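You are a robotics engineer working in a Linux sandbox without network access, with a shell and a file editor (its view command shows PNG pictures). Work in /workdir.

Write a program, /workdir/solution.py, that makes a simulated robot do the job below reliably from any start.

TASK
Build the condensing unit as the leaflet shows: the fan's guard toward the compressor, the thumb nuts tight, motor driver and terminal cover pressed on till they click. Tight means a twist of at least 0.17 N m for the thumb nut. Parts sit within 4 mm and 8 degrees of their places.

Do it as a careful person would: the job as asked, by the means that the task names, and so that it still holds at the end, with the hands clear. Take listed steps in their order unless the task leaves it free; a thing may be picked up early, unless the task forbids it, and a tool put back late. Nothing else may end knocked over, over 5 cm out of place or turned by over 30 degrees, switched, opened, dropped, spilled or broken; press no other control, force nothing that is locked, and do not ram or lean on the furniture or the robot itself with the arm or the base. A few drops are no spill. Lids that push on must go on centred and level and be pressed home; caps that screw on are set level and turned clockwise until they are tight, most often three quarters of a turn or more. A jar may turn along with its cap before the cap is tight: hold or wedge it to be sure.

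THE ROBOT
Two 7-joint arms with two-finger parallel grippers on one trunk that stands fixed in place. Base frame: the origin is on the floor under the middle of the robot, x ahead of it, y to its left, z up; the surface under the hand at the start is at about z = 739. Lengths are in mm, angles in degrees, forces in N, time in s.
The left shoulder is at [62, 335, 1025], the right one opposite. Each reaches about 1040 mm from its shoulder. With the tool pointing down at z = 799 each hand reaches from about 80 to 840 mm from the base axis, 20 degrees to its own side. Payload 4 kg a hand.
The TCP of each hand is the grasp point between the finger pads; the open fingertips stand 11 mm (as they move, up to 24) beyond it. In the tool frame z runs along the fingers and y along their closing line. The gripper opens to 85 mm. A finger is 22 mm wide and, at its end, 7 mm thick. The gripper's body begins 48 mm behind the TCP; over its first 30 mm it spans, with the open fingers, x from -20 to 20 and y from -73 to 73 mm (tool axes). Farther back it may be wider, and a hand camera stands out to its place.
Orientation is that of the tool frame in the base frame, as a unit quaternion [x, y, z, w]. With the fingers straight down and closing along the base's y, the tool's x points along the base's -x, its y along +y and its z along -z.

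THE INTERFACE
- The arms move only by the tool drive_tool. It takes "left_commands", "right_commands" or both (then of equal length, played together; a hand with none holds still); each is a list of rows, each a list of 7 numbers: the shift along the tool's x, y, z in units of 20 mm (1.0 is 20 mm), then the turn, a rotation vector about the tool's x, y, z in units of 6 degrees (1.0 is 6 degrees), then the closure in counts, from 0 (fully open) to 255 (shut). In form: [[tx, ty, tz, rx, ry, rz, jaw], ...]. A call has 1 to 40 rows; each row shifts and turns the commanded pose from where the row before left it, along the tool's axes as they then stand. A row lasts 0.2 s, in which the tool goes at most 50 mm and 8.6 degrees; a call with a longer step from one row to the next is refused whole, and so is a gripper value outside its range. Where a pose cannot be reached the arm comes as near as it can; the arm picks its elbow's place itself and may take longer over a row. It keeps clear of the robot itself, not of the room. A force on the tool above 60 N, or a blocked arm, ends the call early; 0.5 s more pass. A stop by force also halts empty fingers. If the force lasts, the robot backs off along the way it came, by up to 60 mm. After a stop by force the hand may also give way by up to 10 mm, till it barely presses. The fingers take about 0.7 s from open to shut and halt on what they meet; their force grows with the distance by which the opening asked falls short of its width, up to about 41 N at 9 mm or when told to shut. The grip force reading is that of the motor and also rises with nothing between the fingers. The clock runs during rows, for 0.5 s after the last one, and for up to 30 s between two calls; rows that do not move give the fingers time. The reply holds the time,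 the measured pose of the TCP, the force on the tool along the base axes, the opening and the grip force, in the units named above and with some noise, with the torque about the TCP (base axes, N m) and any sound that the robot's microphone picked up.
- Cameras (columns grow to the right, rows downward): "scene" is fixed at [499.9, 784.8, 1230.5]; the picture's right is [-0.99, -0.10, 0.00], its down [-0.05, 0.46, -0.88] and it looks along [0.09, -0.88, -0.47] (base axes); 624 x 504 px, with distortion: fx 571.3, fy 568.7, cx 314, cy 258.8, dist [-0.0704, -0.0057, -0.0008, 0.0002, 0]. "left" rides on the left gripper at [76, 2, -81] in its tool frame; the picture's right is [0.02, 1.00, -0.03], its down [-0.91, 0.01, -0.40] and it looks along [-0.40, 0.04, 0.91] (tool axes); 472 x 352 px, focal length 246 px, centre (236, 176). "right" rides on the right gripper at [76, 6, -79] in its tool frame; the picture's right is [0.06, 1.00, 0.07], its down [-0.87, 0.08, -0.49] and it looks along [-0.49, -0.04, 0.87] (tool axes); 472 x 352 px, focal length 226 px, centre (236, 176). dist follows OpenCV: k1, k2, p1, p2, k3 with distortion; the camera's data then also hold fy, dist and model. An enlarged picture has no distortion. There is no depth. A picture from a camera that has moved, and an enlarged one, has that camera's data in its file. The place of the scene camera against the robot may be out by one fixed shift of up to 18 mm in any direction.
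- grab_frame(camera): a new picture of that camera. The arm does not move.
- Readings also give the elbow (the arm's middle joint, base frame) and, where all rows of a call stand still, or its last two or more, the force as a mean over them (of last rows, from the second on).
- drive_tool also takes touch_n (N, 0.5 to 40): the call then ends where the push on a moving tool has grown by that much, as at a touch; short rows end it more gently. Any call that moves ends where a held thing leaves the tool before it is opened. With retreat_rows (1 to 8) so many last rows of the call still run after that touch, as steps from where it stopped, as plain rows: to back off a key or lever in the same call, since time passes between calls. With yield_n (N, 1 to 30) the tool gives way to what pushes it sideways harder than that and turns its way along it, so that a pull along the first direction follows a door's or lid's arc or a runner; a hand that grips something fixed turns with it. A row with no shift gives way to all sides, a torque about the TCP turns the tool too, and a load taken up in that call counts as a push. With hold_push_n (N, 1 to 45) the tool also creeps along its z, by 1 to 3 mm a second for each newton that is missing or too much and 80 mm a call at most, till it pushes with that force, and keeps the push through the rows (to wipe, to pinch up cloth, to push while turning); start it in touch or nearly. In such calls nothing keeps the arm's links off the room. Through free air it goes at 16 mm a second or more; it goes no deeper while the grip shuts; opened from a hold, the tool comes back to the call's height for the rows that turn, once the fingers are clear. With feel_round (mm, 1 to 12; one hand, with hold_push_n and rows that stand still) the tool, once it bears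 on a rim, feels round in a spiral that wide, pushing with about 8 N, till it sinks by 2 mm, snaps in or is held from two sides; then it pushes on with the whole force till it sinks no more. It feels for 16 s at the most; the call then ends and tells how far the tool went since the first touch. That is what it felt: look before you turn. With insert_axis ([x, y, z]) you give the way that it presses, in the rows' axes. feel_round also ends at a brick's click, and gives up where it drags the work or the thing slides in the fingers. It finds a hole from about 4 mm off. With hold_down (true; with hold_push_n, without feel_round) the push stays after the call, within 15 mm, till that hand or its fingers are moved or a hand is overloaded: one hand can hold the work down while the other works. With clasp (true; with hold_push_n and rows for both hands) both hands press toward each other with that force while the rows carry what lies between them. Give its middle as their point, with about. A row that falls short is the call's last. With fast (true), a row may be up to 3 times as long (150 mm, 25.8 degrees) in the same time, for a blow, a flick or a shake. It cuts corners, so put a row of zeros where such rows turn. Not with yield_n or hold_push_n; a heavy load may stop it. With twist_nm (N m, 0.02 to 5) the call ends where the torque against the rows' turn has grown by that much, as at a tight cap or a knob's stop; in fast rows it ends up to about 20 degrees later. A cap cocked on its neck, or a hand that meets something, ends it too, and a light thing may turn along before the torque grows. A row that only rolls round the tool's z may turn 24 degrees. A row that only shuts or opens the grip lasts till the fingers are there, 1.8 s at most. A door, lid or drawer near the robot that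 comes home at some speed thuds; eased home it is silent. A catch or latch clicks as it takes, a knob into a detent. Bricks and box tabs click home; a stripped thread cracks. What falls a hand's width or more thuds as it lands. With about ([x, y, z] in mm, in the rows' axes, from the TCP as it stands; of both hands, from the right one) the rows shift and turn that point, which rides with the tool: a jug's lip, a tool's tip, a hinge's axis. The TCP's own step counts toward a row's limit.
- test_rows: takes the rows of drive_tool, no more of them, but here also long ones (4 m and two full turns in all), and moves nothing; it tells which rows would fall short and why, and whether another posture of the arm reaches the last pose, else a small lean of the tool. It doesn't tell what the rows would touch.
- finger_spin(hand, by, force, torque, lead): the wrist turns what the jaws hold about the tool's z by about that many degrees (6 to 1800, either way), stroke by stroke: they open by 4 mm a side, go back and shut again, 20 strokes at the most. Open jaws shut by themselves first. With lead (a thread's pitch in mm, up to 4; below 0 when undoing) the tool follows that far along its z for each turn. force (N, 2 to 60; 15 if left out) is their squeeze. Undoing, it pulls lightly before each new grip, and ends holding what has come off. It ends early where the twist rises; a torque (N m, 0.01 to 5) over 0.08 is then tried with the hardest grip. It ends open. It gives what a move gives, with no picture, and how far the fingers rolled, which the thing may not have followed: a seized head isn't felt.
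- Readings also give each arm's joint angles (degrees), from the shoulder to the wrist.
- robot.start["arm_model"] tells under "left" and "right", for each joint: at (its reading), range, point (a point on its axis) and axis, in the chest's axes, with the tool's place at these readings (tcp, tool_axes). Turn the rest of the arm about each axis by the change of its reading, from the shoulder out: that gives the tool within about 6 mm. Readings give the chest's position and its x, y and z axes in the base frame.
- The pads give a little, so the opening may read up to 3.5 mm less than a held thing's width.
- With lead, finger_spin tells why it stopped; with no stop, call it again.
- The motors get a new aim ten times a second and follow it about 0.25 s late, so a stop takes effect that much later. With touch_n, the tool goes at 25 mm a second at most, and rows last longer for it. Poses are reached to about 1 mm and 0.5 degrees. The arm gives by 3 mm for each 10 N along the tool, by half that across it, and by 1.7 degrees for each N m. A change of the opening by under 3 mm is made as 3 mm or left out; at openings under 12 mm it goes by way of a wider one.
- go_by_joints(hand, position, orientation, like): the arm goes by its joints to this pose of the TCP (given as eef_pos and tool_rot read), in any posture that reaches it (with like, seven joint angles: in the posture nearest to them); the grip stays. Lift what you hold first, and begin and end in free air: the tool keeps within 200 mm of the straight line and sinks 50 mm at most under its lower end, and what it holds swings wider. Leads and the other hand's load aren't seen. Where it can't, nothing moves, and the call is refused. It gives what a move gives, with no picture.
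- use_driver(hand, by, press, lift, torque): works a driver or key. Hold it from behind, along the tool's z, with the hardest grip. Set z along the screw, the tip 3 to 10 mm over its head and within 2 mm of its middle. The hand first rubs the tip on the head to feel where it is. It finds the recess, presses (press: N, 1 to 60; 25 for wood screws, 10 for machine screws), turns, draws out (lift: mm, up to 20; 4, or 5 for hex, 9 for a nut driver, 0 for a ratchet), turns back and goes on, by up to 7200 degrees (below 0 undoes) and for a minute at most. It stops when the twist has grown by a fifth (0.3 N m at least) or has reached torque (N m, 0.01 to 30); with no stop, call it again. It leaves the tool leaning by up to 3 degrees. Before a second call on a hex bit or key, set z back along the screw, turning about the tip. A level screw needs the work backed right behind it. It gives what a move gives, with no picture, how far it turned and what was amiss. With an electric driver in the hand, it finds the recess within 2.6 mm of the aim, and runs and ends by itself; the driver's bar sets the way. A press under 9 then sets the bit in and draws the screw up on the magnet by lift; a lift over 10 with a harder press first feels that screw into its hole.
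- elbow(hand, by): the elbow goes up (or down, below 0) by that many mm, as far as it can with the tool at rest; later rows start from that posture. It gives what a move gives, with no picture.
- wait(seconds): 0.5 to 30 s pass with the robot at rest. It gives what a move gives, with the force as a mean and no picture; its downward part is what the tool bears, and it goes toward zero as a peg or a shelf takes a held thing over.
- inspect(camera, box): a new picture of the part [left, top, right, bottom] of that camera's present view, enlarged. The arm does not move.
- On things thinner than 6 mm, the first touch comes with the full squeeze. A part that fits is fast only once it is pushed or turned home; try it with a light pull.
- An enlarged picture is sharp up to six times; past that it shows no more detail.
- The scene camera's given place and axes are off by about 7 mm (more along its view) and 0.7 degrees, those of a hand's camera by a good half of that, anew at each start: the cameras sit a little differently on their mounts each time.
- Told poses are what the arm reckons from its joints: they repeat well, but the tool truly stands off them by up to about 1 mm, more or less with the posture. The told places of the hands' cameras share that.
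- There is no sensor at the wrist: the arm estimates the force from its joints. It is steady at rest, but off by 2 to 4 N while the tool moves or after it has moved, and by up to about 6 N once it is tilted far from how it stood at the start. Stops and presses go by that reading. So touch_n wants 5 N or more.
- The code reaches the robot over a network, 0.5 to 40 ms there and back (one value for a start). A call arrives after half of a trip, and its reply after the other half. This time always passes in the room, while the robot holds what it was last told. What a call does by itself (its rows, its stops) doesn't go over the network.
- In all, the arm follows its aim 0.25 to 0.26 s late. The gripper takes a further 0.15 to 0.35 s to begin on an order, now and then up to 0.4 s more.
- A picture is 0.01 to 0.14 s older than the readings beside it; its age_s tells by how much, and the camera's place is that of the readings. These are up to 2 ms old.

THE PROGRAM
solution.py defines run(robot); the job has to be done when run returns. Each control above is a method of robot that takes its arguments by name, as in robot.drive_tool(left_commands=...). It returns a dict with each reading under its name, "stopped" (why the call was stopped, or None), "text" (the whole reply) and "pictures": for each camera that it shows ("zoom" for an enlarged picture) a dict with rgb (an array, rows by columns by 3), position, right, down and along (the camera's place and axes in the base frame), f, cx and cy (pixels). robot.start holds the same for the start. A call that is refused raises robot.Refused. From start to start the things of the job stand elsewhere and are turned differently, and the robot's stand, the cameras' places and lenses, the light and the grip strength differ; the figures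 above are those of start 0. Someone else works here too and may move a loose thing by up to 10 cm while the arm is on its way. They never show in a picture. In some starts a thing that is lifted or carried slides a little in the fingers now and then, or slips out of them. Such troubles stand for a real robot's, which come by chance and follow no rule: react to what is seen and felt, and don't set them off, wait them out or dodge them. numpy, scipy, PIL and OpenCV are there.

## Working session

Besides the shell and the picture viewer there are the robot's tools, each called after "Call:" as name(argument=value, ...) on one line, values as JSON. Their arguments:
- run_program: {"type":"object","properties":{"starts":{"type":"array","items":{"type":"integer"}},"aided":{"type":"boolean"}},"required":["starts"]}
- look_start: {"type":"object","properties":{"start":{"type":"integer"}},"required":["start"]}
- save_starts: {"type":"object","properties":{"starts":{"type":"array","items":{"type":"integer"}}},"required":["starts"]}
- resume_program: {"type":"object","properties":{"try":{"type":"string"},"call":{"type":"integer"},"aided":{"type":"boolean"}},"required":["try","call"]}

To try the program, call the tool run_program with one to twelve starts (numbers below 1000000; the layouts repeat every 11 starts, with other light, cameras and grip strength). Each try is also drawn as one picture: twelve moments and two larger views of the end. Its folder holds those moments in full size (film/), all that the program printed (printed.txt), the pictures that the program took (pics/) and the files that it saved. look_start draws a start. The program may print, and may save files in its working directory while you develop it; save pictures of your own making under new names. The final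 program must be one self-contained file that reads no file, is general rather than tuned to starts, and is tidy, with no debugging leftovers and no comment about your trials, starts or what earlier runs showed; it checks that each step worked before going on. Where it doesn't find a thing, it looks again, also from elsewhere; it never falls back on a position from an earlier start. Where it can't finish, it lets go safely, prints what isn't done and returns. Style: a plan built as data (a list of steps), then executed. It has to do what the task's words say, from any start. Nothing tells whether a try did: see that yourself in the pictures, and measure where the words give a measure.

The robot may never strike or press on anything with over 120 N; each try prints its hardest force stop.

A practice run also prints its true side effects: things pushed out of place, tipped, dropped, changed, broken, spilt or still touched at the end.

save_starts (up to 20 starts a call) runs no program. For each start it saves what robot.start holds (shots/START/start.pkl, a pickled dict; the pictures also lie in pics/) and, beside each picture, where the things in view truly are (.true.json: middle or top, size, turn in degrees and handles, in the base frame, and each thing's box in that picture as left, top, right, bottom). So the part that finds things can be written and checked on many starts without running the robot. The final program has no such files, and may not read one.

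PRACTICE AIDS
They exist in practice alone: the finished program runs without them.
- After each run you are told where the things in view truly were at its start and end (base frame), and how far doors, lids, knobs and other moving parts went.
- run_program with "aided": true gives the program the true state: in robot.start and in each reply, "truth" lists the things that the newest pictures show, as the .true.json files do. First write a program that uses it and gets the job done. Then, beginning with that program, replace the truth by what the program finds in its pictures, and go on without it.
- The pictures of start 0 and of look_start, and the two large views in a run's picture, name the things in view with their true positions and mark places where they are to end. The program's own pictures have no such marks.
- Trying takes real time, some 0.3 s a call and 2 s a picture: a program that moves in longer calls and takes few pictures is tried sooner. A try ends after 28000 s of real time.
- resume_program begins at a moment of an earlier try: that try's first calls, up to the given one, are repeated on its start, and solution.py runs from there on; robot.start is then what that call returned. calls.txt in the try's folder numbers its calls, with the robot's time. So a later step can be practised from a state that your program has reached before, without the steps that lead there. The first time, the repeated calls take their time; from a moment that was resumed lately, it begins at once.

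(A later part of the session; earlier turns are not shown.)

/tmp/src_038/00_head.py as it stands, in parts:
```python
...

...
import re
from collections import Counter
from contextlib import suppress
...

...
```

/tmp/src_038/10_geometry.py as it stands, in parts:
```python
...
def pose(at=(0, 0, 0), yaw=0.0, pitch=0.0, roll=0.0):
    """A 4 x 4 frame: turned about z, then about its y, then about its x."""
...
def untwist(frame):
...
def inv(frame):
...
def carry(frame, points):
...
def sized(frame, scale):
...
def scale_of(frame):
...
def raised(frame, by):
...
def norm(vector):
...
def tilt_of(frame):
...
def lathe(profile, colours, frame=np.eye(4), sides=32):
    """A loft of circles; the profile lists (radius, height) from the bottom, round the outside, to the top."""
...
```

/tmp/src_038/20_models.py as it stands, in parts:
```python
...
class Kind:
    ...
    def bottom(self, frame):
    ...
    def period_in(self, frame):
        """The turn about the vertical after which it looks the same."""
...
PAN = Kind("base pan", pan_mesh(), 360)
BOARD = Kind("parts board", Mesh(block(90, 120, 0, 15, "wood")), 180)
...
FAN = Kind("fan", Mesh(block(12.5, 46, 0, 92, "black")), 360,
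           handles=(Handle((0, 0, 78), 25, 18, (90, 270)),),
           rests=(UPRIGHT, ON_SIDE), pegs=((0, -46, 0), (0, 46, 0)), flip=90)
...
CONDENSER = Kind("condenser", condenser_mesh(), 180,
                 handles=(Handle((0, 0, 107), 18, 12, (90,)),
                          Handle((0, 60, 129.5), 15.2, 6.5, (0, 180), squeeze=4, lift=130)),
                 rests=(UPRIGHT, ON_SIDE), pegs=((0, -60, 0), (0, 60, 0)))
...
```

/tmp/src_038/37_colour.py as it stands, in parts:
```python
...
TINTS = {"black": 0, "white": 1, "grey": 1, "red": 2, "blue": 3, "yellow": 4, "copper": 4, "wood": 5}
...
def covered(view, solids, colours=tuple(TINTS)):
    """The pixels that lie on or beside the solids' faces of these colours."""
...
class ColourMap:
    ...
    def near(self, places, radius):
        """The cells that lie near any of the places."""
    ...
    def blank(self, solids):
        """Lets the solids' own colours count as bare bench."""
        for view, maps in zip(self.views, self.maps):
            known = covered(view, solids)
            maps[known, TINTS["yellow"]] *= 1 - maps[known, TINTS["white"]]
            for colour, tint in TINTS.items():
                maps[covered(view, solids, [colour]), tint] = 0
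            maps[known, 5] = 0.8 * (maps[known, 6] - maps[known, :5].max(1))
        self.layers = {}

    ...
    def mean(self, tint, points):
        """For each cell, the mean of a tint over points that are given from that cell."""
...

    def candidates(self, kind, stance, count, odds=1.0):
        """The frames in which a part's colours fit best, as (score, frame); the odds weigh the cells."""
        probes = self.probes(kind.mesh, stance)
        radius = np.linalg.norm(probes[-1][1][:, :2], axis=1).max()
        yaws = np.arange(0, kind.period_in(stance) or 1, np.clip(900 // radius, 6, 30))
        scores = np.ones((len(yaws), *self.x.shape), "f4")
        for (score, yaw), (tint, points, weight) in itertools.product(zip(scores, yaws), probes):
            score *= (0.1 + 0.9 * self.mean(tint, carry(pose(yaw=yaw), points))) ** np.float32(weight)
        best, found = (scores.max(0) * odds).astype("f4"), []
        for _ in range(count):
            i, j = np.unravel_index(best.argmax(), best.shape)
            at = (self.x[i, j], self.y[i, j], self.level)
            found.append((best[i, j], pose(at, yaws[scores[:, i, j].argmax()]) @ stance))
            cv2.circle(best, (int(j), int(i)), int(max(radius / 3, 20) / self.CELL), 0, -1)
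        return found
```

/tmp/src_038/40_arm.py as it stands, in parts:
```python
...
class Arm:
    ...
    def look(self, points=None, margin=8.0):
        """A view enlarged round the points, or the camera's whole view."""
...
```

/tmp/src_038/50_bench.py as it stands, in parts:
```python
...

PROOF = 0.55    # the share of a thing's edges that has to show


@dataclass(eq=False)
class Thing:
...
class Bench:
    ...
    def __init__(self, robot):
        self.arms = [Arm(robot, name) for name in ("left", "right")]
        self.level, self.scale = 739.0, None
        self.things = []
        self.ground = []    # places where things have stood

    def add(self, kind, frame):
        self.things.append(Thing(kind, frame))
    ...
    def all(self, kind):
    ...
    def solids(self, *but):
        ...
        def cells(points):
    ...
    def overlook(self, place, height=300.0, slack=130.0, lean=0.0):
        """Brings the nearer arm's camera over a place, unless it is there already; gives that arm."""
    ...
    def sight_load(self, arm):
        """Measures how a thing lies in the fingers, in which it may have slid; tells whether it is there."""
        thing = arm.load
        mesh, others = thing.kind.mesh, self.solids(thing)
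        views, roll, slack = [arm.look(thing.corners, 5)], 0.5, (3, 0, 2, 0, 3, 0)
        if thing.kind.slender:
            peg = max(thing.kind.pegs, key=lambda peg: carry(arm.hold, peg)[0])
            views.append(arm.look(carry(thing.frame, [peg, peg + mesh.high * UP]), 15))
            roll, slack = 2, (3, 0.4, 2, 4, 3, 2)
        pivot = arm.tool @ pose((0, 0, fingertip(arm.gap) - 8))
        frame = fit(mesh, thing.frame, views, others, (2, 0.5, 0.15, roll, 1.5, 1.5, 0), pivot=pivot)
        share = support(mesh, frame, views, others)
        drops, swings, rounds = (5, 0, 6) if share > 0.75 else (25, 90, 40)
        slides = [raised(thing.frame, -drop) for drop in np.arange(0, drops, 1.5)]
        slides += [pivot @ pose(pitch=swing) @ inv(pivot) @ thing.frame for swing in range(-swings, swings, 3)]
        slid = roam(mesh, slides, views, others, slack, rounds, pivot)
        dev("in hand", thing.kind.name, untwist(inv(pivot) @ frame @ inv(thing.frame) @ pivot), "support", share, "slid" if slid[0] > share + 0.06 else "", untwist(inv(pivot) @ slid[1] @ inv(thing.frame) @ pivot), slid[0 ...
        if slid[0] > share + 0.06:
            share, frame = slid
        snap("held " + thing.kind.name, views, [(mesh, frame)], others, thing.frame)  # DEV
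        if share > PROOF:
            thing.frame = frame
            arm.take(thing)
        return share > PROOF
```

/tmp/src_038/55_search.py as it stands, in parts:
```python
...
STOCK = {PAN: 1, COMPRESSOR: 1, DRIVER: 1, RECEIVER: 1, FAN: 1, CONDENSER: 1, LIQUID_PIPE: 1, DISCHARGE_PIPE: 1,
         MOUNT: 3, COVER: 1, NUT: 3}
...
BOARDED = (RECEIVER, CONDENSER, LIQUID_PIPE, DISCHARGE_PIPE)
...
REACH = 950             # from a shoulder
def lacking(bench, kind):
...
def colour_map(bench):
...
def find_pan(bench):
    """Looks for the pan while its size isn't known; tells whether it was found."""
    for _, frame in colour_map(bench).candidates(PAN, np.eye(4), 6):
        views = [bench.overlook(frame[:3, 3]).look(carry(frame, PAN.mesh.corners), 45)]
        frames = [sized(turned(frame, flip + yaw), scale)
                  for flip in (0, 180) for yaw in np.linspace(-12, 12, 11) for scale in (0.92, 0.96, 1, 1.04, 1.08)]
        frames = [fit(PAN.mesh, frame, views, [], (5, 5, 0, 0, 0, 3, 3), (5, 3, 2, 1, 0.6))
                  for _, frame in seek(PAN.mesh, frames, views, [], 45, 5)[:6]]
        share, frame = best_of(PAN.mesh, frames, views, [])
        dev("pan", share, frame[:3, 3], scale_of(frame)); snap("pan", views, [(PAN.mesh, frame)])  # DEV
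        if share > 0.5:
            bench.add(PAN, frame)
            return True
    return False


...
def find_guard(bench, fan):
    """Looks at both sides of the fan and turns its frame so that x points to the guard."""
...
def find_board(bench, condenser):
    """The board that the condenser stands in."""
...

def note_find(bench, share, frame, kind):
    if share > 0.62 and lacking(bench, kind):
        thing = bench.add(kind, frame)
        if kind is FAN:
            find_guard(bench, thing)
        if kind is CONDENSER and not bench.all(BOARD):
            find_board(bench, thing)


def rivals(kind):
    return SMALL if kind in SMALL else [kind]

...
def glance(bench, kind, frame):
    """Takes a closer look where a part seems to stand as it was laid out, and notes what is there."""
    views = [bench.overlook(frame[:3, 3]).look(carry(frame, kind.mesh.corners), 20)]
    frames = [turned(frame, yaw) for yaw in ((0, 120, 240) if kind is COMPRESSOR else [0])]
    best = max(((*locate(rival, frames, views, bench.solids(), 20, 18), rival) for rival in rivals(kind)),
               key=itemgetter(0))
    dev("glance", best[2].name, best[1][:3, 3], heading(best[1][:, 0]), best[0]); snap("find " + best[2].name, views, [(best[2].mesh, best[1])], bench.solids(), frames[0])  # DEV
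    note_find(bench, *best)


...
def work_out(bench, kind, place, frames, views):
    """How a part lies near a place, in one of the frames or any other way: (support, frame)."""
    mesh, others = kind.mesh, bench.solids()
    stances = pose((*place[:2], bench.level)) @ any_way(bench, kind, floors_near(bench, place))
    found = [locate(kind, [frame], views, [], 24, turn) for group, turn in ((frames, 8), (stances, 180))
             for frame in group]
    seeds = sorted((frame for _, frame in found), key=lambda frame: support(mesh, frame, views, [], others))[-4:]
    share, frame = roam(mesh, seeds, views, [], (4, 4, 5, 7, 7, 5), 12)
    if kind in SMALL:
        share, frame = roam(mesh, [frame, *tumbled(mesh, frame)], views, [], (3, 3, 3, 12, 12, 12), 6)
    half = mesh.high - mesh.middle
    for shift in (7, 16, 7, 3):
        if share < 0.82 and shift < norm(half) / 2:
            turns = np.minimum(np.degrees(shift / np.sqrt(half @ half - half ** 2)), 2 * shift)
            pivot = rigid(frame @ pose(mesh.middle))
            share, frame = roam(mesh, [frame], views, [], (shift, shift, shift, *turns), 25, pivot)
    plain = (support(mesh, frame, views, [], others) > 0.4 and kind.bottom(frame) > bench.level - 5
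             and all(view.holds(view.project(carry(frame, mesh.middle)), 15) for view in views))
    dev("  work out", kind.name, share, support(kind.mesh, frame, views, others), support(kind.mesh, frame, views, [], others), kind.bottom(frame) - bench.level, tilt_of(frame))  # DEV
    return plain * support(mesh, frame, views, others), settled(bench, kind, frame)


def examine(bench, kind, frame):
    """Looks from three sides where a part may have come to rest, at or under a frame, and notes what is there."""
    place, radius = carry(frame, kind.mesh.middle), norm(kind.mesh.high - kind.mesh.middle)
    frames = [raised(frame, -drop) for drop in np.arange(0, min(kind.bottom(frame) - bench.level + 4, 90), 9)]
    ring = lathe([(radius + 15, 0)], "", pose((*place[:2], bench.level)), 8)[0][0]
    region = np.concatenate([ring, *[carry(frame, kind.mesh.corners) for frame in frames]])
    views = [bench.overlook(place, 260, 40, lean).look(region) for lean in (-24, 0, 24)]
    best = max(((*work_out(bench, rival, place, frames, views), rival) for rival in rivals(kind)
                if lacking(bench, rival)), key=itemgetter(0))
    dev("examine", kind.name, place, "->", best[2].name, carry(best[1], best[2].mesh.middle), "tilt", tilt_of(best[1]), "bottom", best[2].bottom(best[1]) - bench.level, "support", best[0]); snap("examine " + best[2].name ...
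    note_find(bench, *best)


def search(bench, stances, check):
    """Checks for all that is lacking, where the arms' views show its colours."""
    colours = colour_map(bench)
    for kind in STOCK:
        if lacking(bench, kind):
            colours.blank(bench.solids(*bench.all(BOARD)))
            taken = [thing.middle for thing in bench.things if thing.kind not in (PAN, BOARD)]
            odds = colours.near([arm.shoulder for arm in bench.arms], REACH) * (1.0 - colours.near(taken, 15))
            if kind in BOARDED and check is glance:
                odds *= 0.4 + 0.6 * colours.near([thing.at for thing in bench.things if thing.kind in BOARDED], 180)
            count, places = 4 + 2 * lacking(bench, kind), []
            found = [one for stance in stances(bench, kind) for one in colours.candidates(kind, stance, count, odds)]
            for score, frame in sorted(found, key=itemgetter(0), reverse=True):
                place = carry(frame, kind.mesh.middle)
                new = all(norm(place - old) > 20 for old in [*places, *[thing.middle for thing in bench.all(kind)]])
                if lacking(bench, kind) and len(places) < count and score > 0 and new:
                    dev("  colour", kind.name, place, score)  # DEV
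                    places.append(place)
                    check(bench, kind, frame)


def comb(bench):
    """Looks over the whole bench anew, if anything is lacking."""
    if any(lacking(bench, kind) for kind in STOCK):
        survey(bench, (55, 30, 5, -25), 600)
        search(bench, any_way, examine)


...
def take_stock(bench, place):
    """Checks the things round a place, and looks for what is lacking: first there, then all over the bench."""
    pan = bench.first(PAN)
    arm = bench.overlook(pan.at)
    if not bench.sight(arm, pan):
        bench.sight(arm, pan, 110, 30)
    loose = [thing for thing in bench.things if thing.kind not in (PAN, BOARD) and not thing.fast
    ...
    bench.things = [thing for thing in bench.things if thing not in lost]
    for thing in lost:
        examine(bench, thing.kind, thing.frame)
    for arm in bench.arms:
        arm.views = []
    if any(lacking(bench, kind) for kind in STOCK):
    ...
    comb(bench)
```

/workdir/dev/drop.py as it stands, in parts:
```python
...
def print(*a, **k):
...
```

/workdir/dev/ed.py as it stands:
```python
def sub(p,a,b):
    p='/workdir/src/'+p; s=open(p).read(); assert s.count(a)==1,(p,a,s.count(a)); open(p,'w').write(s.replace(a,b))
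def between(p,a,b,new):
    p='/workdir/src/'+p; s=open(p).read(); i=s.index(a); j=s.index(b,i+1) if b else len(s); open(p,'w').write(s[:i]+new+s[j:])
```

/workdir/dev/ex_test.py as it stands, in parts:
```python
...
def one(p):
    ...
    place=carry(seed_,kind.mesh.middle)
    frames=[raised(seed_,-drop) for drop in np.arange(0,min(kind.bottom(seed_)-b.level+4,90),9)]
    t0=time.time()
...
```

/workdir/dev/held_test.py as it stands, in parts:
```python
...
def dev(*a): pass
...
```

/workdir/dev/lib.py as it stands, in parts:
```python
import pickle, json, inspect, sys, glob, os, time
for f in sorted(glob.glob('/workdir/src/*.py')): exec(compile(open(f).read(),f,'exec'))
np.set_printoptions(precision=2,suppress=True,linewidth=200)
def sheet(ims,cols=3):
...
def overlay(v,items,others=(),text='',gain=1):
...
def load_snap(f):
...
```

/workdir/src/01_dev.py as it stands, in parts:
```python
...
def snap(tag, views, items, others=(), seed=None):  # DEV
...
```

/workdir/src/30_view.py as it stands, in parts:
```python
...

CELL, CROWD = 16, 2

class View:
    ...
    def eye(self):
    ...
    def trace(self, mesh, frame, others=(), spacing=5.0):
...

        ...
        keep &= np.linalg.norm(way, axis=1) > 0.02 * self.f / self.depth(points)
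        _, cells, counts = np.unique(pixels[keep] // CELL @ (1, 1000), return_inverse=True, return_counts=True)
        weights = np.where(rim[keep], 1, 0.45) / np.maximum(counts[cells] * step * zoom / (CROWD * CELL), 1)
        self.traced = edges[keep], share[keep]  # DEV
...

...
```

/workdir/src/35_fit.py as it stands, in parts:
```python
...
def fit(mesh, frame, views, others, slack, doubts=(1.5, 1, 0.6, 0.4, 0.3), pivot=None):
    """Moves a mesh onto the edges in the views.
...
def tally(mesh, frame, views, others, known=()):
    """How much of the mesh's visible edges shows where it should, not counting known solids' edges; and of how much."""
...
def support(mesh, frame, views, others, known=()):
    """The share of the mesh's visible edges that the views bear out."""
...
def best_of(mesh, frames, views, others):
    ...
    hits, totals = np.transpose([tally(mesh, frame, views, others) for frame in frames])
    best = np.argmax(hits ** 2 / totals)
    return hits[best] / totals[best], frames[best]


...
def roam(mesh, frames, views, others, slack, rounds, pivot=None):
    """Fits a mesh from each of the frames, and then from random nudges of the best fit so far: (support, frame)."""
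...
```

View /workdir/view/s.png

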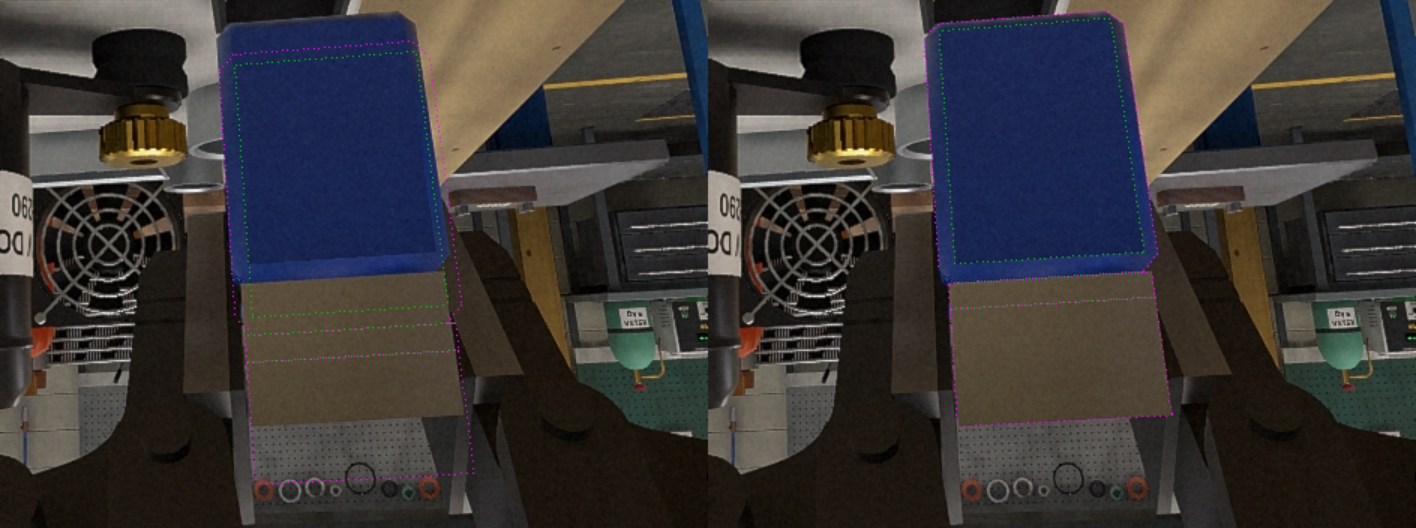

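```bash
cd /workdir && python3 - <<'E'
exec(open('dev/ed.py').read())
between('50_bench.py','        drops, swings, rounds =','        snap("held "','''        for drops, swings, rounds in SLIDES:
            slides = [raised(pivot @ pose(pitch=swing) @ inv(pivot) @ thing.frame, -drop)
                      for drop in drops for swing in swings]
            slid = roam(mesh, slides, views, others, slack, rounds, pivot)
            dev("in hand", thing.kind.name, untwist(inv(pivot) @ frame @ inv(thing.frame) @ pivot), "support", share, "slid" if slid[0] > share + 0.06 else "", untwist(inv(pivot) @ slid[1] @ inv(thing.frame) @ pivot), slid[0])  # DEV
            if slid[0] > share + 0.06:
                share, frame = slid
            if share > 0.75:
                break
''')
sub('50_bench.py','''has to show
''','''has to show
# How far a thing may have sunk and swung in the fingers, the likeliest first, and how long that is looked into.
SLIDES = ((0, 1.5, 3, 4.5), [0], 6), (range(0, 25, 2), (0, -5, 5), 15), ((0, 4), range(-90, 90, 4), 30)
''')
sub('30_view.py','CELL, CROWD = 16, 2','CELL, CROWD = 16, 1.3')
sub('35_fit.py','hits ** 2 / totals','hits ** 3 / totals ** 2')
E
OMP_NUM_THREADS=1 OPENBLAS_NUM_THREADS=1 timeout 575 python3 dev/held_test.py new '03[38]*/snaps/*held*.png'
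```

```text
compressor 41 share [0.78 0.8  0.86] err [0.95 1.48 1.9 ] tilt [0.24 0.47 0.79] t 0.6
condenser 36 share [0.72 0.84 0.91] err [0.71 1.1  1.43] tilt [0.21 0.61 0.77] t 0.5
discharge pipe 54 share [0.91 0.94 0.96] err [0.91 1.56 2.28] tilt [0.42 0.84 1.46] t 0.5
fan 50 share [0.86 0.91 0.93] err [0.69 2.86 3.54] tilt [0.28 3.46 3.87] t 0.3
liquid pipe 54 share [0.93 0.94 0.97] err [1.09 1.6  2.1 ] tilt [0.43 0.79 1.08] t 0.5
motor driver 41 share [0.39 0.83 0.95] err [ 0.66  1.49 27.27] tilt [0.22 0.73 1.66] t 1.5
mount 116 share [0.82 0.87 0.93] err [0.79 1.5  1.93] tilt [0.34 0.78 0.89] t 0.4
receiver 42 share [0.74 0.92 0.95] err [0.73 1.15 1.62] tilt [0.23 0.74 4.4 ] t 0.5
terminal cover 38 share [0.87 0.89 0.93] err [0.9  1.4  1.55] tilt [0.28 0.48 0.7 ] t 0.4
thumb nut 152 share [0.   0.84 0.89] err [1.   2.52 3.67] tilt [0.42 1.08 1.97] t 0.5
   033_start204 105 440 fan True 0.92 [-1.28 -2.95 -0.57] 3.9
   033_start204 109 452 fan True 0.91 [-1.23 -3.31  0.18] 3.5
   033_start204 111 458 fan True 0.92 [-0.72 -2.51  0.24] 3.5
   033_start204 119 482 fan True 0.93 [-0.48 -2.69 -0.2 ] 3.7
   033_start204 121 488 fan True 0.94 [-0.58 -2.48 -0.37] 3.6
   033_start205 52 198 thumb nut False 0.0 [-0.73  0.48 -0.04] 0.6
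   038_start220 45 160 thumb nut True 0.9 [-1.54 -0.59 -3.28] 1.3
   038_start220 49 172 thumb nut True 0.87 [-1.72 -0.78 -2.96] 0.0
   038_start220 164 697 receiver True 0.74 [ 0.41 -0.5  -0.21] 4.4
   038_start223 110 497 motor driver False 0.42 [-1.5  26.82 -0.78] 1.7
   038_start223 112 503 motor driver False 0.39 [-2.06 27.15 -1.54] 1.6
```

```bash
cd /workdir && python3 - <<'E'
exec(open('dev/ed.py').read())
between('37_colour.py','    def candidates(',None,'''    def candidates(self, kind, stances, count, odds=1.0):
        """Gives the frames in which a part's colours fit best, one by one; the odds weigh the cells."""
        frames, best, choice = [], np.zeros(self.x.shape), np.zeros(self.x.shape, int)
        for stance in stances:
            probes = self.probes(kind.mesh, stance)
            radius = np.linalg.norm(probes[-1][1][:, :2], axis=1).max()
            for yaw in np.arange(0, kind.period_in(stance) or 1, np.clip(900 // radius, 6, 30)):
                score = np.prod([(0.1 + 0.9 * self.mean(tint, carry(pose(yaw=yaw), points))) ** np.float32(weight)
                                 for tint, points, weight in probes], axis=0)
                choice[score > best], best = len(frames), np.maximum(best, score)
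                frames.append(pose(yaw=yaw) @ stance)
        for _ in range(count):
            cell = np.unravel_index((best * odds).argmax(), best.shape)
            place = self.x[cell], self.y[cell], self.level
            dev("  colour", kind.name, np.array(place), best[cell], (best * odds)[cell])  # DEV
            best[self.near([place], max(norm(kind.mesh.high - kind.mesh.low) / 7, 20))] = 0
            yield pose(place) @ frames[choice[cell]]
''')
sub('37_colour.py','''        """Lets the solids' own colours count as bare bench."""
        for view, maps in zip(self.views, self.maps):
            known = covered(view, solids)
            maps[known, TINTS["yellow"]] *= 1 - maps[known, TINTS["white"]]
            for colour, tint in TINTS.items():
                maps[covered(view, solids, [colour]), tint] = 0
            maps[known, 5] = 0.8 * (maps[known, 6] - maps[known, :5].max(1))
''','''        """Lets the solids' own colours count as bare bench, though their white may be a part's too."""
        for view, maps in zip(self.views, self.maps):
            known = covered(view, solids)
            white = maps[known, TINTS["white"]]
            maps[known, TINTS["yellow"]] *= 1 - white
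            for colour, tint in TINTS.items():
                maps[covered(view, solids, [colour]), tint] = 0
            maps[known, 5] = 0.8 * (maps[known, 6] - maps[known, :5].max(1))
            maps[known, TINTS["white"]] = np.maximum(maps[known, TINTS["white"]], 0.4 * white)
''')
sub('55_search.py','for _, frame in colour_map(bench).candidates(PAN, np.eye(4), 6):','for frame in colour_map(bench).candidates(PAN, [np.eye(4)], 6):')
between('55_search.py','def examine(','def comb(','''def examine(bench, kind, frame, follow=True):
    """Looks from three sides where a part may have come to rest, at or under a frame, and notes what is there.

    If it half fits somewhere near, it is looked at once more there.
    """
    place, radius = carry(frame, kind.mesh.middle), norm(kind.mesh.high - kind.mesh.middle)
    frames = [raised(frame, -drop) for drop in np.arange(0, min(kind.bottom(frame) - bench.level + 6, 90), 9)]
    ring = lathe([(radius + 15, 0)], "", pose((*place[:2], bench.level)), 8)[0][0]
    region = np.concatenate([ring, *[carry(frame, kind.mesh.corners) for frame in frames]])
    views = [bench.overlook(place, 260, 40, lean).look(region) for lean in (-24, 0, 24)]
    best = max(((*work_out(bench, rival, place, frames, views), rival) for rival in rivals(kind)
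                if lacking(bench, rival)), key=itemgetter(0))
    dev("examine", kind.name, place, "->", best[2].name, carry(best[1], best[2].mesh.middle), "tilt", tilt_of(best[1]), "bottom", best[2].bottom(best[1]) - bench.level, "support", best[0]); snap("examine " + best[2].name, views, [(best[2].mesh, best[1])], bench.solids(), frame)  # DEV
    return note_find(bench, *best) or follow and best[0] > 0.45 and examine(bench, best[2], best[1], False)


def odds_of(bench, colours, kind):
    """How likely a part is in each cell: more so near its old place, less so where it was looked for in vain."""
    taken = [thing.middle for thing in bench.things if thing.kind not in (PAN, BOARD)]
    odds = colours.near([arm.shoulder for arm in bench.arms], REACH) * (1.0 - colours.near(taken, 15))
    for place, radius, factor in bench.clues[kind]:
        odds[colours.near([place], radius)] *= factor
    return odds


def search(bench, stances, check):
    """Checks for all that is lacking, where the arms' views show its colours."""
    for kind in STOCK:
        if lacking(bench, kind):
            colours = colour_map(bench)
            colours.blank(bench.solids(*bench.all(BOARD)))
            odds = odds_of(bench, colours, kind)
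            if kind in BOARDED and check is glance:
                odds *= 0.4 + 0.6 * colours.near([thing.at for thing in bench.things if thing.kind in BOARDED], 180)
            for frame in colours.candidates(kind, stances(bench, kind), 4 + 2 * lacking(bench, kind), odds):
                if not check(bench, kind, frame) and check is examine:
                    bench.clues[kind].append((frame[:3, 3], 60, 0.75))
                    odds[:] = odds_of(bench, colours, kind)
                if not lacking(bench, kind):
                    break


''')
sub('55_search.py','''            colours = colour_map(bench)
            colours.blank''','''            colours.blank''')
sub('55_search.py','''show its colours."""
    for kind''','''show its colours."""
    colours = colour_map(bench)
    for kind''')
sub('55_search.py','''def note_find(bench, share, frame, kind):
    if share > 0.62 and lacking(bench, kind):
        thing = bench.add(kind, frame)
        if kind is FAN:
            find_guard(bench, thing)
        if kind is CONDENSER and not bench.all(BOARD):
            find_board(bench, thing)
''','''def note_find(bench, share, frame, kind):
    """Notes a part that is lacking, if enough of its edges show; tells whether it did."""
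    if share < 0.62 or not lacking(bench, kind):
        return False
    thing = bench.add(kind, frame)
    if kind is FAN:
        find_guard(bench, thing)
    if kind is CONDENSER and not bench.all(BOARD):
        find_board(bench, thing)
    return True
''')
sub('55_search.py','''frames[0])  # DEV
    note_find(bench, *best)''','''frames[0])  # DEV
    return note_find(bench, *best)''')
sub('55_search.py','''    for thing in lost:
        examine''','''    for thing in lost:
        bench.clues[thing.kind] = [(thing.middle, 150, 1.6)]
        examine''')
sub('50_bench.py','''        self.ground = []    # places where things have stood
''','''        self.ground = []                    # places where things have stood
        self.clues = defaultdict(list)      # for each kind of part: a place, a radius, and the odds that one is there
''')
sub('00_head.py','import Counter','import Counter, defaultdict')
E
cat dev/search_test.py
```

```text
exec(open('/workdir/dev/lib.py').read())
import re
dev=lambda *a:None
def load(run):
    d=f'/workdir/runs/{run}'
    calls=sorted(int(os.path.basename(f)[:-4]) for f in glob.glob(d+'/states/*.pkl'))
    b=load_state(run,calls[1])
    true=[(t.kind,t.frame) for t in b.things]
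    if os.path.exists(d+'/truth.pkl'):
        f=open(d+'/truth.pkl','rb'); tr=[]
        while True:
            c,_,t=pickle.load(f)
            if c>45: break
            tr.append(t)
        seen={}
        for t in [x for y in tr for x in y if x['name'] in NAMES]: seen[t['name'],tuple(np.round(np.array(t['centre'])/15))]=t
        b2=Bench(FakeRobot(0)); seed(b2,[list(seen.values())])
        for t in b2.things:
            if not any(k is t.kind and norm(F[:2,3]-t.at[:2])<25 for k,F in true) and t.kind is not COMPRESSOR: true.append((t.kind,t.frame))
    L=[l for l in open(d+'/log.txt')]
    fs=sorted(glob.glob(d+'/pics/*_zoom.png'),key=lambda f:int(f.split('/')[-1].split('_')[0]))
    last=max(int(l[1:l.index(']')]) for l in open(d+'/dev.txt') if ' gauge ' in l)
    panc=[int(l[1:l.index(']')]) for l in open(d+'/dev.txt') if '] pan ' in l]
    k=0; mount={}; pos=None; full={'left':0,'right':0}
    for a in b.arms: a.views=[]
    for l in L:
        n=int(l.split()[0])
        if n>last: break
        if ' drive_tool ' in l: pos=eval(re.search(r'\} [\d.]+ (\[.*?\])',l).group(1))
        if ' inspect ' in l:
            a=b.arms[0 if "'left'" in l else 1]
            if ('[0, 0, 472, 352]' in l and n<panc[0]) or n>panc[-1]:
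                j=json.load(open(fs[k][:-3]+'json')); j['rgb']=cv2.imread(fs[k])[:,:,::-1]
                v=View(j)
                if a.name not in mount: mount[a.name]=inv(pointing(pos,45*a.side,38))@v.frame
                a.views.append(View(j,a.correction,[(fingers_mesh(85),v.frame@inv(mount[a.name]))]))
            k+=1
    b.things=[t for t in b.things if t.kind is PAN]
    return b,true
runs=[os.path.basename(r) for p in sys.argv[1:] for r in sorted(glob.glob('/workdir/runs/'+p))]
for run in runs:
    b,true=load(run); false=[]; t0=time.time()
    def glance(bench,kind,frame):
        for k,F in true:
            if k in rivals(kind) and norm((carry(F,k.mesh.middle)-carry(frame,kind.mesh.middle))[:2])<22 and not any(t.frame is F for t in bench.things):
                bench.add(k,F)
                if k is CONDENSER: [bench.add(k,F) for k,F in true if k is BOARD]
                return
        false.append((kind.name[:5],*[int(x) for x in frame[:2,3]]))
    search(b,as_laid_out,glance)
    print(run,len(true),'missing',[(k.name,lacking(b,k)) for k in STOCK if lacking(b,k)],'false',false,round(time.time()-t0),flush=True)
```

```bash
cd /workdir && python3 - <<'E'
exec(open('dev/ed.py').read())
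between('55_search.py','def odds_of(','def comb(','''def odds_of(bench, colours, kind):
    """How likely a part is in each cell: more so near its old place, less so where it was looked for in vain."""
    taken = [thing.middle for thing in bench.things if thing.kind not in (PAN, BOARD)]
    odds = colours.near([arm.shoulder for arm in bench.arms], REACH) * (1.0 - colours.near(taken, 15))
    for place, radius, factor in bench.clues[kind]:
        odds[colours.near([place], radius)] *= factor
    if kind in BOARDED and not bench.clues[kind]:
        odds *= 0.4 + 0.6 * colours.near([thing.at for thing in bench.things if thing.kind in BOARDED], 180)
    return odds


def search(bench, stances, check):
    """Checks for all that is lacking, where the arms' views show its colours."""
    colours = colour_map(bench)
    for kind in STOCK:
        if lacking(bench, kind):
            colours.blank(bench.solids(*bench.all(BOARD)))
            odds = odds_of(bench, colours, kind)
            for frame in colours.candidates(kind, stances(bench, kind), 4 + 2 * lacking(bench, kind), odds):
                if not check(bench, kind, frame) and check is examine:
                    bench.clues[kind].append((frame[:3, 3], 60, 0.75))
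                if not lacking(bench, kind):
                    break
                odds[:] = odds_of(bench, colours, kind)


''')
sub('55_search.py','''    if share < 0.62 or not lacking(bench, kind):
        return False
''','''    known = any(norm(thing.middle - carry(frame, kind.mesh.middle)) < 8 for thing in bench.things)
    if share < 0.62 or known or not lacking(bench, kind):
        return False
''')
sub('55_search.py','''< 8 for thing in bench.things)''','''< 8
                for rival in rivals(kind) for thing in bench.all(rival))''')
sub('30_view.py','CELL, CROWD = 16, 1.3\n\n\n','')
sub('30_view.py','''// CELL @ (1, 1000)''','''// 16 @ (1, 1000)''')
sub('30_view.py','''step * zoom / (CROWD * CELL), 1)''','''step * zoom / 21, 1)''')
E
sed -i 's/^                return$/                return True/' dev/search_test.py
export OMP_NUM_THREADS=1 OPENBLAS_NUM_THREADS=1; timeout 570 python3 dev/search_test.py '038*' > /tmp/a.txt & timeout 570 python3 dev/search_test.py '032*' '033*' > /tmp/b.txt; wait; cat /tmp/a.txt /tmp/b.txt
```

```text
038_start220 16 missing [] false [] 7
038_start221 16 missing [] false [] 6
038_start222 16 missing [] false [] 6
038_start223 16 missing [] false [] 6
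038_start224 16 missing [] false [('fan', 895, -610)] 6
038_start225 16 missing [] false [] 6
038_start226 16 missing [] false [] 7
038_start227 16 missing [] false [] 6
038_start228 16 missing [] false [] 6
038_start229 16 missing [] false [('conde', 400, 865), ('conde', 395, 810), ('conde', 365, 795), ('conde', 430, 875), ('conde', 420, 830), ('disch', 390, 925)] 6
038_start230 16 missing [] false [] 7
032_start200 16 missing [] false [] 7
032_start201 16 missing [] false [] 6
032_start202 16 missing [] false [] 6
032_start203 16 missing [] false [('thumb', 755, 265), ('thumb', 880, -85), ('thumb', 800, 265), ('thumb', 840, -480), ('thumb', 740, 290)] 6
033_start204 16 missing [] false [] 7
033_start205 16 missing [] false [] 6
033_start206 16 missing [] false [] 6
033_start207 16 missing [('motor driver', 1)] false [('motor', 915, 610), ('motor', 780, 530), ('motor', 895, 615), ('motor', 780, 510), ('motor', 800, 530), ('motor', 995, 215), ('conde', 400, 865), ('conde', 395, 820), ('conde', 420, 885), ('conde', 375, 800), ('conde', 430, 855), ('disch', 385, 920)] 6
033_start208 16 missing [] false [('thumb', 790, 155), ('thumb', 850, 215)] 6
033_start209 16 missing [] false [] 6
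033_start210 16 missing [] false [('disch', 640, 575), ('disch', 655, 440), ('disch', 685, 420), ('disch', 705, 490)] 7
033_start212 16 missing [] false [('thumb', 745, 420)] 6
```

```bash
cd /workdir && sed 's#/workdir/src/#/tmp/src_038/#' dev/lib.py > /tmp/lib_old.py; sed 's#/workdir/dev/lib.py#/tmp/lib_old.py#' dev/search_test.py > /tmp/st_old.py; python3 /tmp/st_old.py '033_start207' '038_start229' '033_start210' '032_start203'; grep -E "colour|glance" runs/038_start229/dev.txt | cut -c1-120 | head -40;  grep -E "colour motor|glance motor" runs/033_start207/dev.txt | cut -c1-120
```

```text
033_start207 16 missing [('motor driver', 1)] false [('motor', 915, 610), ('motor', 780, 530), ('motor', 895, 615), ('motor', 995, 215), ('motor', 785, 505), ('motor', 930, 595), ('conde', 400, 865), ('disch', 385, 920)] 6
038_start229 16 missing [] false [('conde', 400, 865), ('conde', 395, 810), ('conde', 365, 795), ('conde', 430, 875), ('disch', 390, 925)] 6
033_start210 16 missing [] false [('disch', 640, 575), ('disch', 655, 440), ('disch', 685, 420), ('disch', 705, 490), ('disch', 675, 465)] 6
032_start203 16 missing [] false [('thumb', 755, 265), ('thumb', 880, -85), ('thumb', 800, 265), ('thumb', 840, -480), ('thumb', 740, 290)] 6
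[44]   colour compressor [782.08 341.1  795.97] 0.71
[48] glance compressor [774.96 355.76 738.62] -59.95 0.83
[48]   colour motor driver [885.   280.   763.78] 0.22
[49] glance motor driver [883.49 280.1  738.62] 26.65 0.95
[49]   colour receiver [475.   825.   810.06] 0.21
[51] glance receiver [476.43 836.3  744.66] 1.85 0.87
[51]   colour fan [390.   635.   784.91] 0.88
[52] glance fan [392.15 641.24 738.62] -45.04 0.97
[56]   colour condenser [400.   865.   810.06] 0.3
[57] glance condenser [384.05 844.87 744.66] 126.86 0.79
[58]   colour liquid pipe [385.   760.   767.25] 0.64
[59] glance liquid pipe [379.05 758.77 744.66] 36.84 0.95
[59]   colour discharge pipe [390.   925.   766.24] 0.55
[60] glance discharge pipe [364.4  911.23 744.66] 36.6 0.57
[60]   colour discharge pipe [330.   885.   766.24] 0.53
[61] glance discharge pipe [345.12 896.94 744.66] 36.74 0.94
[61]   colour mount [545.   155.   746.67] 0.88
[63] glance mount [544.76 156.65 738.62] 0.28 0.91
[63]   colour mount [590.   275.   746.67] 0.85
[64] glance mount [588.6  276.8  738.62] -0.62 0.9
[64]   colour mount [490.   210.   746.67] 0.85
[65] glance mount [484.73 214.09 738.62] -0.22 0.79
[65]   colour terminal cover [655.    50.   747.68] 0.92
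[66] glance terminal cover [652.45  53.32 738.62] 0.13 0.88
[66]   colour thumb nut [605.   100.   746.67] 0.9
[67] glance thumb nut [606.96  99.92 738.62] 0.19 0.85
[67]   colour thumb nut [605.   190.   746.67] 0.89
[68] glance thumb nut [606.29 190.2  738.62] -0.25 0.87
[68]   colour thumb nut [695.   235.   746.67] 0.88
[69] glance thumb nut [696.53 235.44 738.62] -0.16 0.78
[49]   colour motor driver [915.   610.   763.21] 0.22
[51] glance motor driver [893.83 600.95 738.04] 35.65 0.29
[51]   colour motor driver [780.   530.   763.21] 0.22
[53] glance motor driver [797.03 514.37 738.04] 121.35 0.11
[53]   colour motor driver [895.   615.   763.21] 0.21
[55] glance motor driver [919.77 602.42 738.04] -169.7 0.06
[55]   colour motor driver [995.   215.   763.21] 0.21
[57] glance motor driver [1003.57  226.39  738.04] 120.95 0.26
[57]   colour motor driver [785.   505.   763.21] 0.21
[59] glance motor driver [795.43 503.91 738.04] 125.49 0.13
[59]   colour motor driver [930.   595.   763.21] 0.2
[61] glance motor driver [934.12 582.51 738.04] 112.53 0.22
[101]   colour motor driver [880.   280.   775.21] 0.28
```

```bash
cd /workdir && sed -i 's/b.level+4,90/b.level+6,90/' dev/ex_test.py && (OMP_NUM_THREADS=1 OPENBLAS_NUM_THREADS=1 timeout 3000 python3 dev/ex_test.py '03[0-3]*/snaps/*examine*.png' '038_start22[046]/snaps/*examine*.png' '038_start230/snaps/*examine*.png' '038_start223/snaps/*_899_*.png' '038_start223/snaps/*_1009_*.png' '038_start223/snaps/*_[1-5][0-9][0-9]_examine*.png' > /tmp/ex_new.txt 2>&1; cp dev/ex_last.txt /tmp/ex_new_all.txt) & sleep 575
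```

```text
(no output)
```

```bash
for i in $(seq 57); do pgrep -f ex_test.py >/dev/null || break; sleep 10; done; cat /tmp/ex_new.txt; paste -d'\n' <(cut -c1-120 /tmp/ex_old_all.txt) <(cut -c1-120 /tmp/ex_new_all.txt) | python3 -c "
import sys,re
L=sys.stdin.read().split('\n')
for a,b in zip(L[::2],L[1::2]):
    if a: print(a.split('|')[0][:58].ljust(58),'=>',b.split()[0],re.search(r'\d\.\d\d tilt.*',b).group(0)[:80])"
```

```text
Counter({'ok': 30, 'none': 21, 'WRONG': 2})
WRONG 032_start202 52 thumb nut 0.80 tilt 179 bot 0 | None 15s
WRONG 038_start223 165 motor driver 0.63 tilt 8 bot 6 | ('motor driver', array([ -0., -14.,   5.]), 7, 41) 114s
none 032_start200 42 compressor 0.00 tilt 94 bot 0         => none 0.00 tilt 0 bot 12 | None 66s
ok 032_start200 43 compressor 0.82 tilt 0 bot 0            => ok 0.84 tilt 0 bot 0 | ('small compressor', array([-0.,  0., -1.]), 0, 5) 54s
none 032_start201 33 mount 0.00 tilt 0 bot 0               => none 0.00 tilt 0 bot 0 | None 5s
ok 032_start201 34 mount 0.94 tilt 0 bot 0                 => ok 0.94 tilt 180 bot 0 | ('compressor mount', array([-1.,  1., -1.]), 0, 3) 6s
WRONG 032_start202 52 thumb nut 0.84 tilt 179 bot 0        => WRONG 0.80 tilt 179 bot 0 | None 15s
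none 032_start202 53 fan 0.00 tilt 10 bot 0                => none 0.00 tilt 9 bot 0 | None 15s
none 032_start202 54 fan 0.00 tilt 34 bot 0                => none 0.00 tilt 8 bot 0 | None 15s
ok 032_start202 55 fan 0.99 tilt 0 bot 0                   => ok 0.99 tilt 0 bot 0 | ('guarded fan', array([ 0., -0., -1.]), 0, 17) 10s
ok 032_start202 63 thumb nut 0.81 tilt 176 bot 0           => ok 0.79 tilt 175 bot 0 | ('thumb nut', array([-1., -0., -1.]), 177, 1) 14s
none 032_start202 131 terminal cover 0.00 tilt 69 bot 0    => none 0.00 tilt 70 bot 0 | None 8s
ok 032_start202 132 terminal cover 0.92 tilt 0 bot 0       => ok 0.92 tilt 0 bot 0 | ('terminal cover', array([-1.,  0., -2.]), 0, 2) 6s
ok 032_start203 41 mount 0.91 tilt 180 bot 12              => ok 0.91 tilt 180 bot 12 | ('compressor mount', array([-0.,  0., -1.]), 0, 1) 29s
ok 032_start203 42 thumb nut 0.91 tilt 0 bot 0             => ok 0.90 tilt 0 bot 0 | ('thumb nut', array([-0.,  0., -1.]), 0, 1) 13s
ok 032_start203 43 thumb nut 0.88 tilt 0 bot 0             => ok 0.88 tilt 0 bot 0 | ('thumb nut', array([ 0.,  0., -1.]), 0, 2) 12s
ok 033_start204 126 fan 0.97 tilt 0 bot 0                  => ok 0.98 tilt 0 bot 0 | ('guarded fan', array([-0., -0., -0.]), 0, 5) 9s
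none 033_start204 137 receiver 0.00 tilt 5 bot 104         => none 0.00 tilt 11 bot 103 | None 13s
ok 033_start204 138 receiver 0.81 tilt 89 bot 0            => ok 0.82 tilt 89 bot 0 | ('small receiver', array([-1.,  0., -2.]), 90, 3) 6s
ok 033_start205 56 thumb nut 0.86 tilt 0 bot 0             => ok 0.83 tilt 0 bot 0 | ('thumb nut', array([ 0.,  1., -0.]), 0, 3) 10s
none 033_start205 90 thumb nut 0.00 tilt 146 bot 16        => none 0.00 tilt 22 bot 16 | None 27s
ok 033_start205 91 thumb nut 0.86 tilt 90 bot 0            => ok 0.85 tilt 90 bot 0 | ('thumb nut', array([-1., -0., -0.]), 90, 5) 11s
ok 033_start207 25 motor driver 0.91 tilt 0 bot 0          => ok 0.93 tilt 0 bot 0 | ('motor driver', array([-1., -1., -0.]), 0, 3) 55s
none 033_start207 43 mount 0.00 tilt 80 bot 0              => none 0.00 tilt 80 bot 0 | ('compressor mount', array([-11., -33.,  -7.]), 0, 52) 9s
ok 033_start207 44 mount 0.88 tilt 179 bot 0               => ok 0.90 tilt 0 bot 0 | ('compressor mount', array([ 0.,  0., -0.]), 0, 4) 7s
none 033_start208 33 mount 0.00 tilt 0 bot 0               => none 0.00 tilt 120 bot 0 | ('compressor mount', array([39., 45., -9.]), 0, 51) 10s
ok 033_start208 34 mount 0.79 tilt 0 bot 0                 => ok 0.81 tilt 0 bot 0 | ('compressor mount', array([-1., -1., -0.]), 0, 1) 10s
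ok 033_start210 43 compressor 0.82 tilt 0 bot 0            => ok 0.82 tilt 0 bot 0 | ('small compressor', array([-1.,  0., -1.]), 0, 2) 57s
none 033_start210 50 compressor 0.00 tilt 0 bot 63         => none 0.00 tilt 82 bot 0 | None 65s
ok 033_start210 51 compressor 0.82 tilt 0 bot 0            => ok 0.83 tilt 0 bot 0 | ('small compressor', array([-0.,  1., -1.]), 0, 4) 54s
ok 033_start210 61 compressor 0.83 tilt 0 bot 0            => ok 0.83 tilt 0 bot 0 | ('small compressor', array([-0.,  0., -1.]), 0, 2) 56s
none 033_start210 78 thumb nut 0.00 tilt 80 bot 0          => none 0.00 tilt 140 bot 0 | None 15s
ok 033_start210 79 thumb nut 0.88 tilt 0 bot 0             => ok 0.88 tilt 0 bot 0 | ('thumb nut', array([-1.,  1., -2.]), 0, 1) 12s
ok 033_start212 97 motor driver 0.86 tilt 0 bot 0          => ok 0.84 tilt 0 bot 0 | ('motor driver', array([-1.,  0., -0.]), 0, 1) 53s
none 033_start212 115 fan 0.00 tilt 0 bot 11               => ok 0.97 tilt 0 bot 11 | ('guarded fan', array([-0., -1.,  0.]), 0, 44) 30s
ok 033_start212 116 fan 0.98 tilt 0 bot 11                 => ok 0.98 tilt 0 bot 11 | ('guarded fan', array([-0., -1.,  0.]), 0, 3) 10s
ok 038_start220 54 thumb nut 0.89 tilt 0 bot 0             => ok 0.87 tilt 0 bot 0 | ('thumb nut', array([-0.,  0.,  1.]), 1, 1) 10s
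ok 038_start220 91 thumb nut 0.90 tilt 0 bot 0             => ok 0.90 tilt 0 bot 0 | ('thumb nut', array([-0.,  0., -0.]), 0, 2) 9s
none 038_start220 161 receiver 0.00 tilt 89 bot 0          => none 0.00 tilt 89 bot 6 | None 12s
ok 038_start220 162 receiver 0.86 tilt 88 bot 0            => ok 0.89 tilt 88 bot 0 | ('small receiver', array([ 0., -1., -1.]), 89, 1) 6s
ok 038_start223 41 compressor 0.82 tilt 0 bot 0            => ok 0.83 tilt 0 bot 0 | ('small compressor', array([-1., -1., -0.]), 0, 3) 55s
none 038_start223 104 motor driver 0.42 tilt 55 bot 0      => none 0.00 tilt 37 bot 0 | None 71s
ok 038_start223 105 motor driver 0.93 tilt 0 bot 0         => ok 0.94 tilt 0 bot 0 | ('motor driver', array([-0., -0., -1.]), 0, 1) 51s
none 038_start223 119 motor driver 0.49 tilt 82 bot 0      => none 0.00 tilt 87 bot 0 | None 97s
none 038_start223 120 motor driver 0.00 tilt 115 bot 6     => none 0.00 tilt 16 bot 0 | None 73s
none 038_start223 121 motor driver 0.00 tilt 147 bot 0     => none 0.00 tilt 13 bot 0 | None 72s
none 038_start223 122 motor driver 0.00 tilt 93 bot 17     => none 0.00 tilt 13 bot 0 | None 79s
none 038_start223 123 motor driver 0.00 tilt 91 bot 0      => none 0.00 tilt 142 bot 0 | None 64s
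none 038_start223 124 motor driver 0.00 tilt 92 bot 17     => none 0.00 tilt 12 bot 0 | None 74s
none 038_start223 125 motor driver 0.00 tilt 167 bot 0     => none 0.00 tilt 168 bot 0 | None 67s
none 038_start223 165 motor driver 0.60 tilt 6 bot 19      => WRONG 0.63 tilt 8 bot 6 | ('motor driver', array([ -0., -14.,   5.]), 7, 41) 114s
none 038_start223 178 motor driver 0.59 tilt 16 bot 11     => none 0.59 tilt 12 bot 14 | ('motor driver', array([-1., -9., -5.]), 7, 41) 139s
ok 038_start224 62 thumb nut 0.84 tilt 179 bot 0           => ok 0.85 tilt 179 bot 0 | ('thumb nut', array([ 0.,  1., -1.]), 179, 21) 11s
ok 038_start226 25 mount 0.92 tilt 180 bot 12              => ok 0.92 tilt 180 bot 12 | ('compressor mount', array([-0.,  0.,  1.]), 0, 11) 9s
ok 038_start230 114 fan 0.87 tilt 12 bot 13                => ok 0.89 tilt 12 bot 13 | ('guarded fan', array([-0., -0., -1.]), 12, 25) 27s
```

```bash
cd /workdir && python3 - <<'E'
exec(open('dev/ed.py').read())
sub('55_search.py','''    return note_find(bench, *best) or follow and best[0] > 0.45 and examine(bench, best[2], best[1], False)
''','''    return follow and 0.45 < best[0] < 0.72 and examine(bench, best[2], best[1], False) or note_find(bench, *best)
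''')
sub('55_search.py','''            share, frame = roam(mesh, [frame], views, [], (shift, shift, shift, *turns), 25, pivot)
''','''            lengthwise = [frame @ pose(step * (half == half.max())) for step in np.linspace(-16, 16, 7)]
            share, frame = roam(mesh, lengthwise, views, [], (shift, shift, shift, *turns), 20, pivot)
''')
E
OMP_NUM_THREADS=1 OPENBLAS_NUM_THREADS=1 timeout 570 python3 dev/ex_test.py '038_start223/snaps/*_899_*.png' '038_start223/snaps/*_1009_*.png'; cat dev/ex_last.txt
```

```text
Counter({'none': 2})

none 038_start223 165 motor driver 0.56 tilt 12 bot 29 | ('motor driver', array([  0.,   7., -17.]), 7, 41) 115s
none 038_start223 178 motor driver 0.61 tilt 11 bot 14 | ('motor driver', array([-1., -4., -5.]), 7, 41) 138s
```

```bash
cd /workdir && cat > /tmp/t2.py <<'E'
exec(open('dev/lib.py').read())
ims=[]
for n in (165,178):
    kind,T,seed_,views,others,tool,gap=load_snap(f'runs/038_start223/snaps/{n}.pkl')
    mesh=kind.mesh; s=scale_of(T)
    fs=[sized(pose((598,90,784),92,p),s)@pose(-mesh.middle) for p in (7,-7)]
    t0=time.time(); sh,F=roam(mesh,fs,views,[],(2,2,2,2,2,2),4); print(n,sh,tally(mesh,F,views,[]),support(mesh,F,views,others),carry(F,mesh.middle),tilt_of(F),(time.time()-t0)/6, 'found',tally(mesh,T,views,[]))
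    ims+=[overlay(v,[(mesh,F)],others) for v in views]
    for doubts in [(3.5,2.3,1,.6,.3),(2,1.5,1,1,.6,.6,.3)]:
        print([round(support(mesh,fit(mesh,T@pose((st,0,0)),views,[],(7,7,7,14,10,10,0),doubts),views,[]),2) for st in range(-18,19,3)])
cv2.imwrite('view/s.png',sheet(ims,3))
E
python3 /tmp/t2.py
```

```text
165 0.7998866072246907 (np.float64(923.9591443197093), np.float64(1155.1126571871282)) 0.7998866072246907 [598.54  89.79 783.51] 7.535903194459858 0.16345536708831787 found (np.float64(691.6453297923568), np.float64(1171.2751629131117))
[np.float64(0.46), np.float64(0.47), np.float64(0.49), np.float64(0.41), np.float64(0.54), np.float64(0.5), np.float64(0.61), np.float64(0.52), np.float64(0.59), np.float64(0.58), np.float64(0.56), np.float64(0.49), np.float64(0.49)]
[np.float64(0.46), np.float64(0.49), np.float64(0.49), np.float64(0.45), np.float64(0.55), np.float64(0.51), np.float64(0.63), np.float64(0.57), np.float64(0.6), np.float64(0.58), np.float64(0.61), np.float64(0.49), np.float64(0.49)]
178 0.8008676263334201 (np.float64(944.1049048002438), np.float64(1178.852626522814)) 0.8008676263334201 [598.24  89.64 783.74] 7.592793306451379 0.16227924823760986 found (np.float64(537.6570602948747), np.float64(1139.5968505746062))
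[np.float64(0.44), np.float64(0.49), np.float64(0.45), np.float64(0.47), np.float64(0.51), np.float64(0.5), np.float64(0.55), np.float64(0.56), np.float64(0.57), np.float64(0.49), np.float64(0.51), np.float64(0.57), np.float64(0.53)]
[np.float64(0.44), np.float64(0.49), np.float64(0.44), np.float64(0.46), np.float64(0.51), np.float64(0.51), np.float64(0.54), np.float64(0.56), np.float64(0.58), np.float64(0.54), np.float64(0.52), np.float64(0.58), np.float64(0.54)]
```

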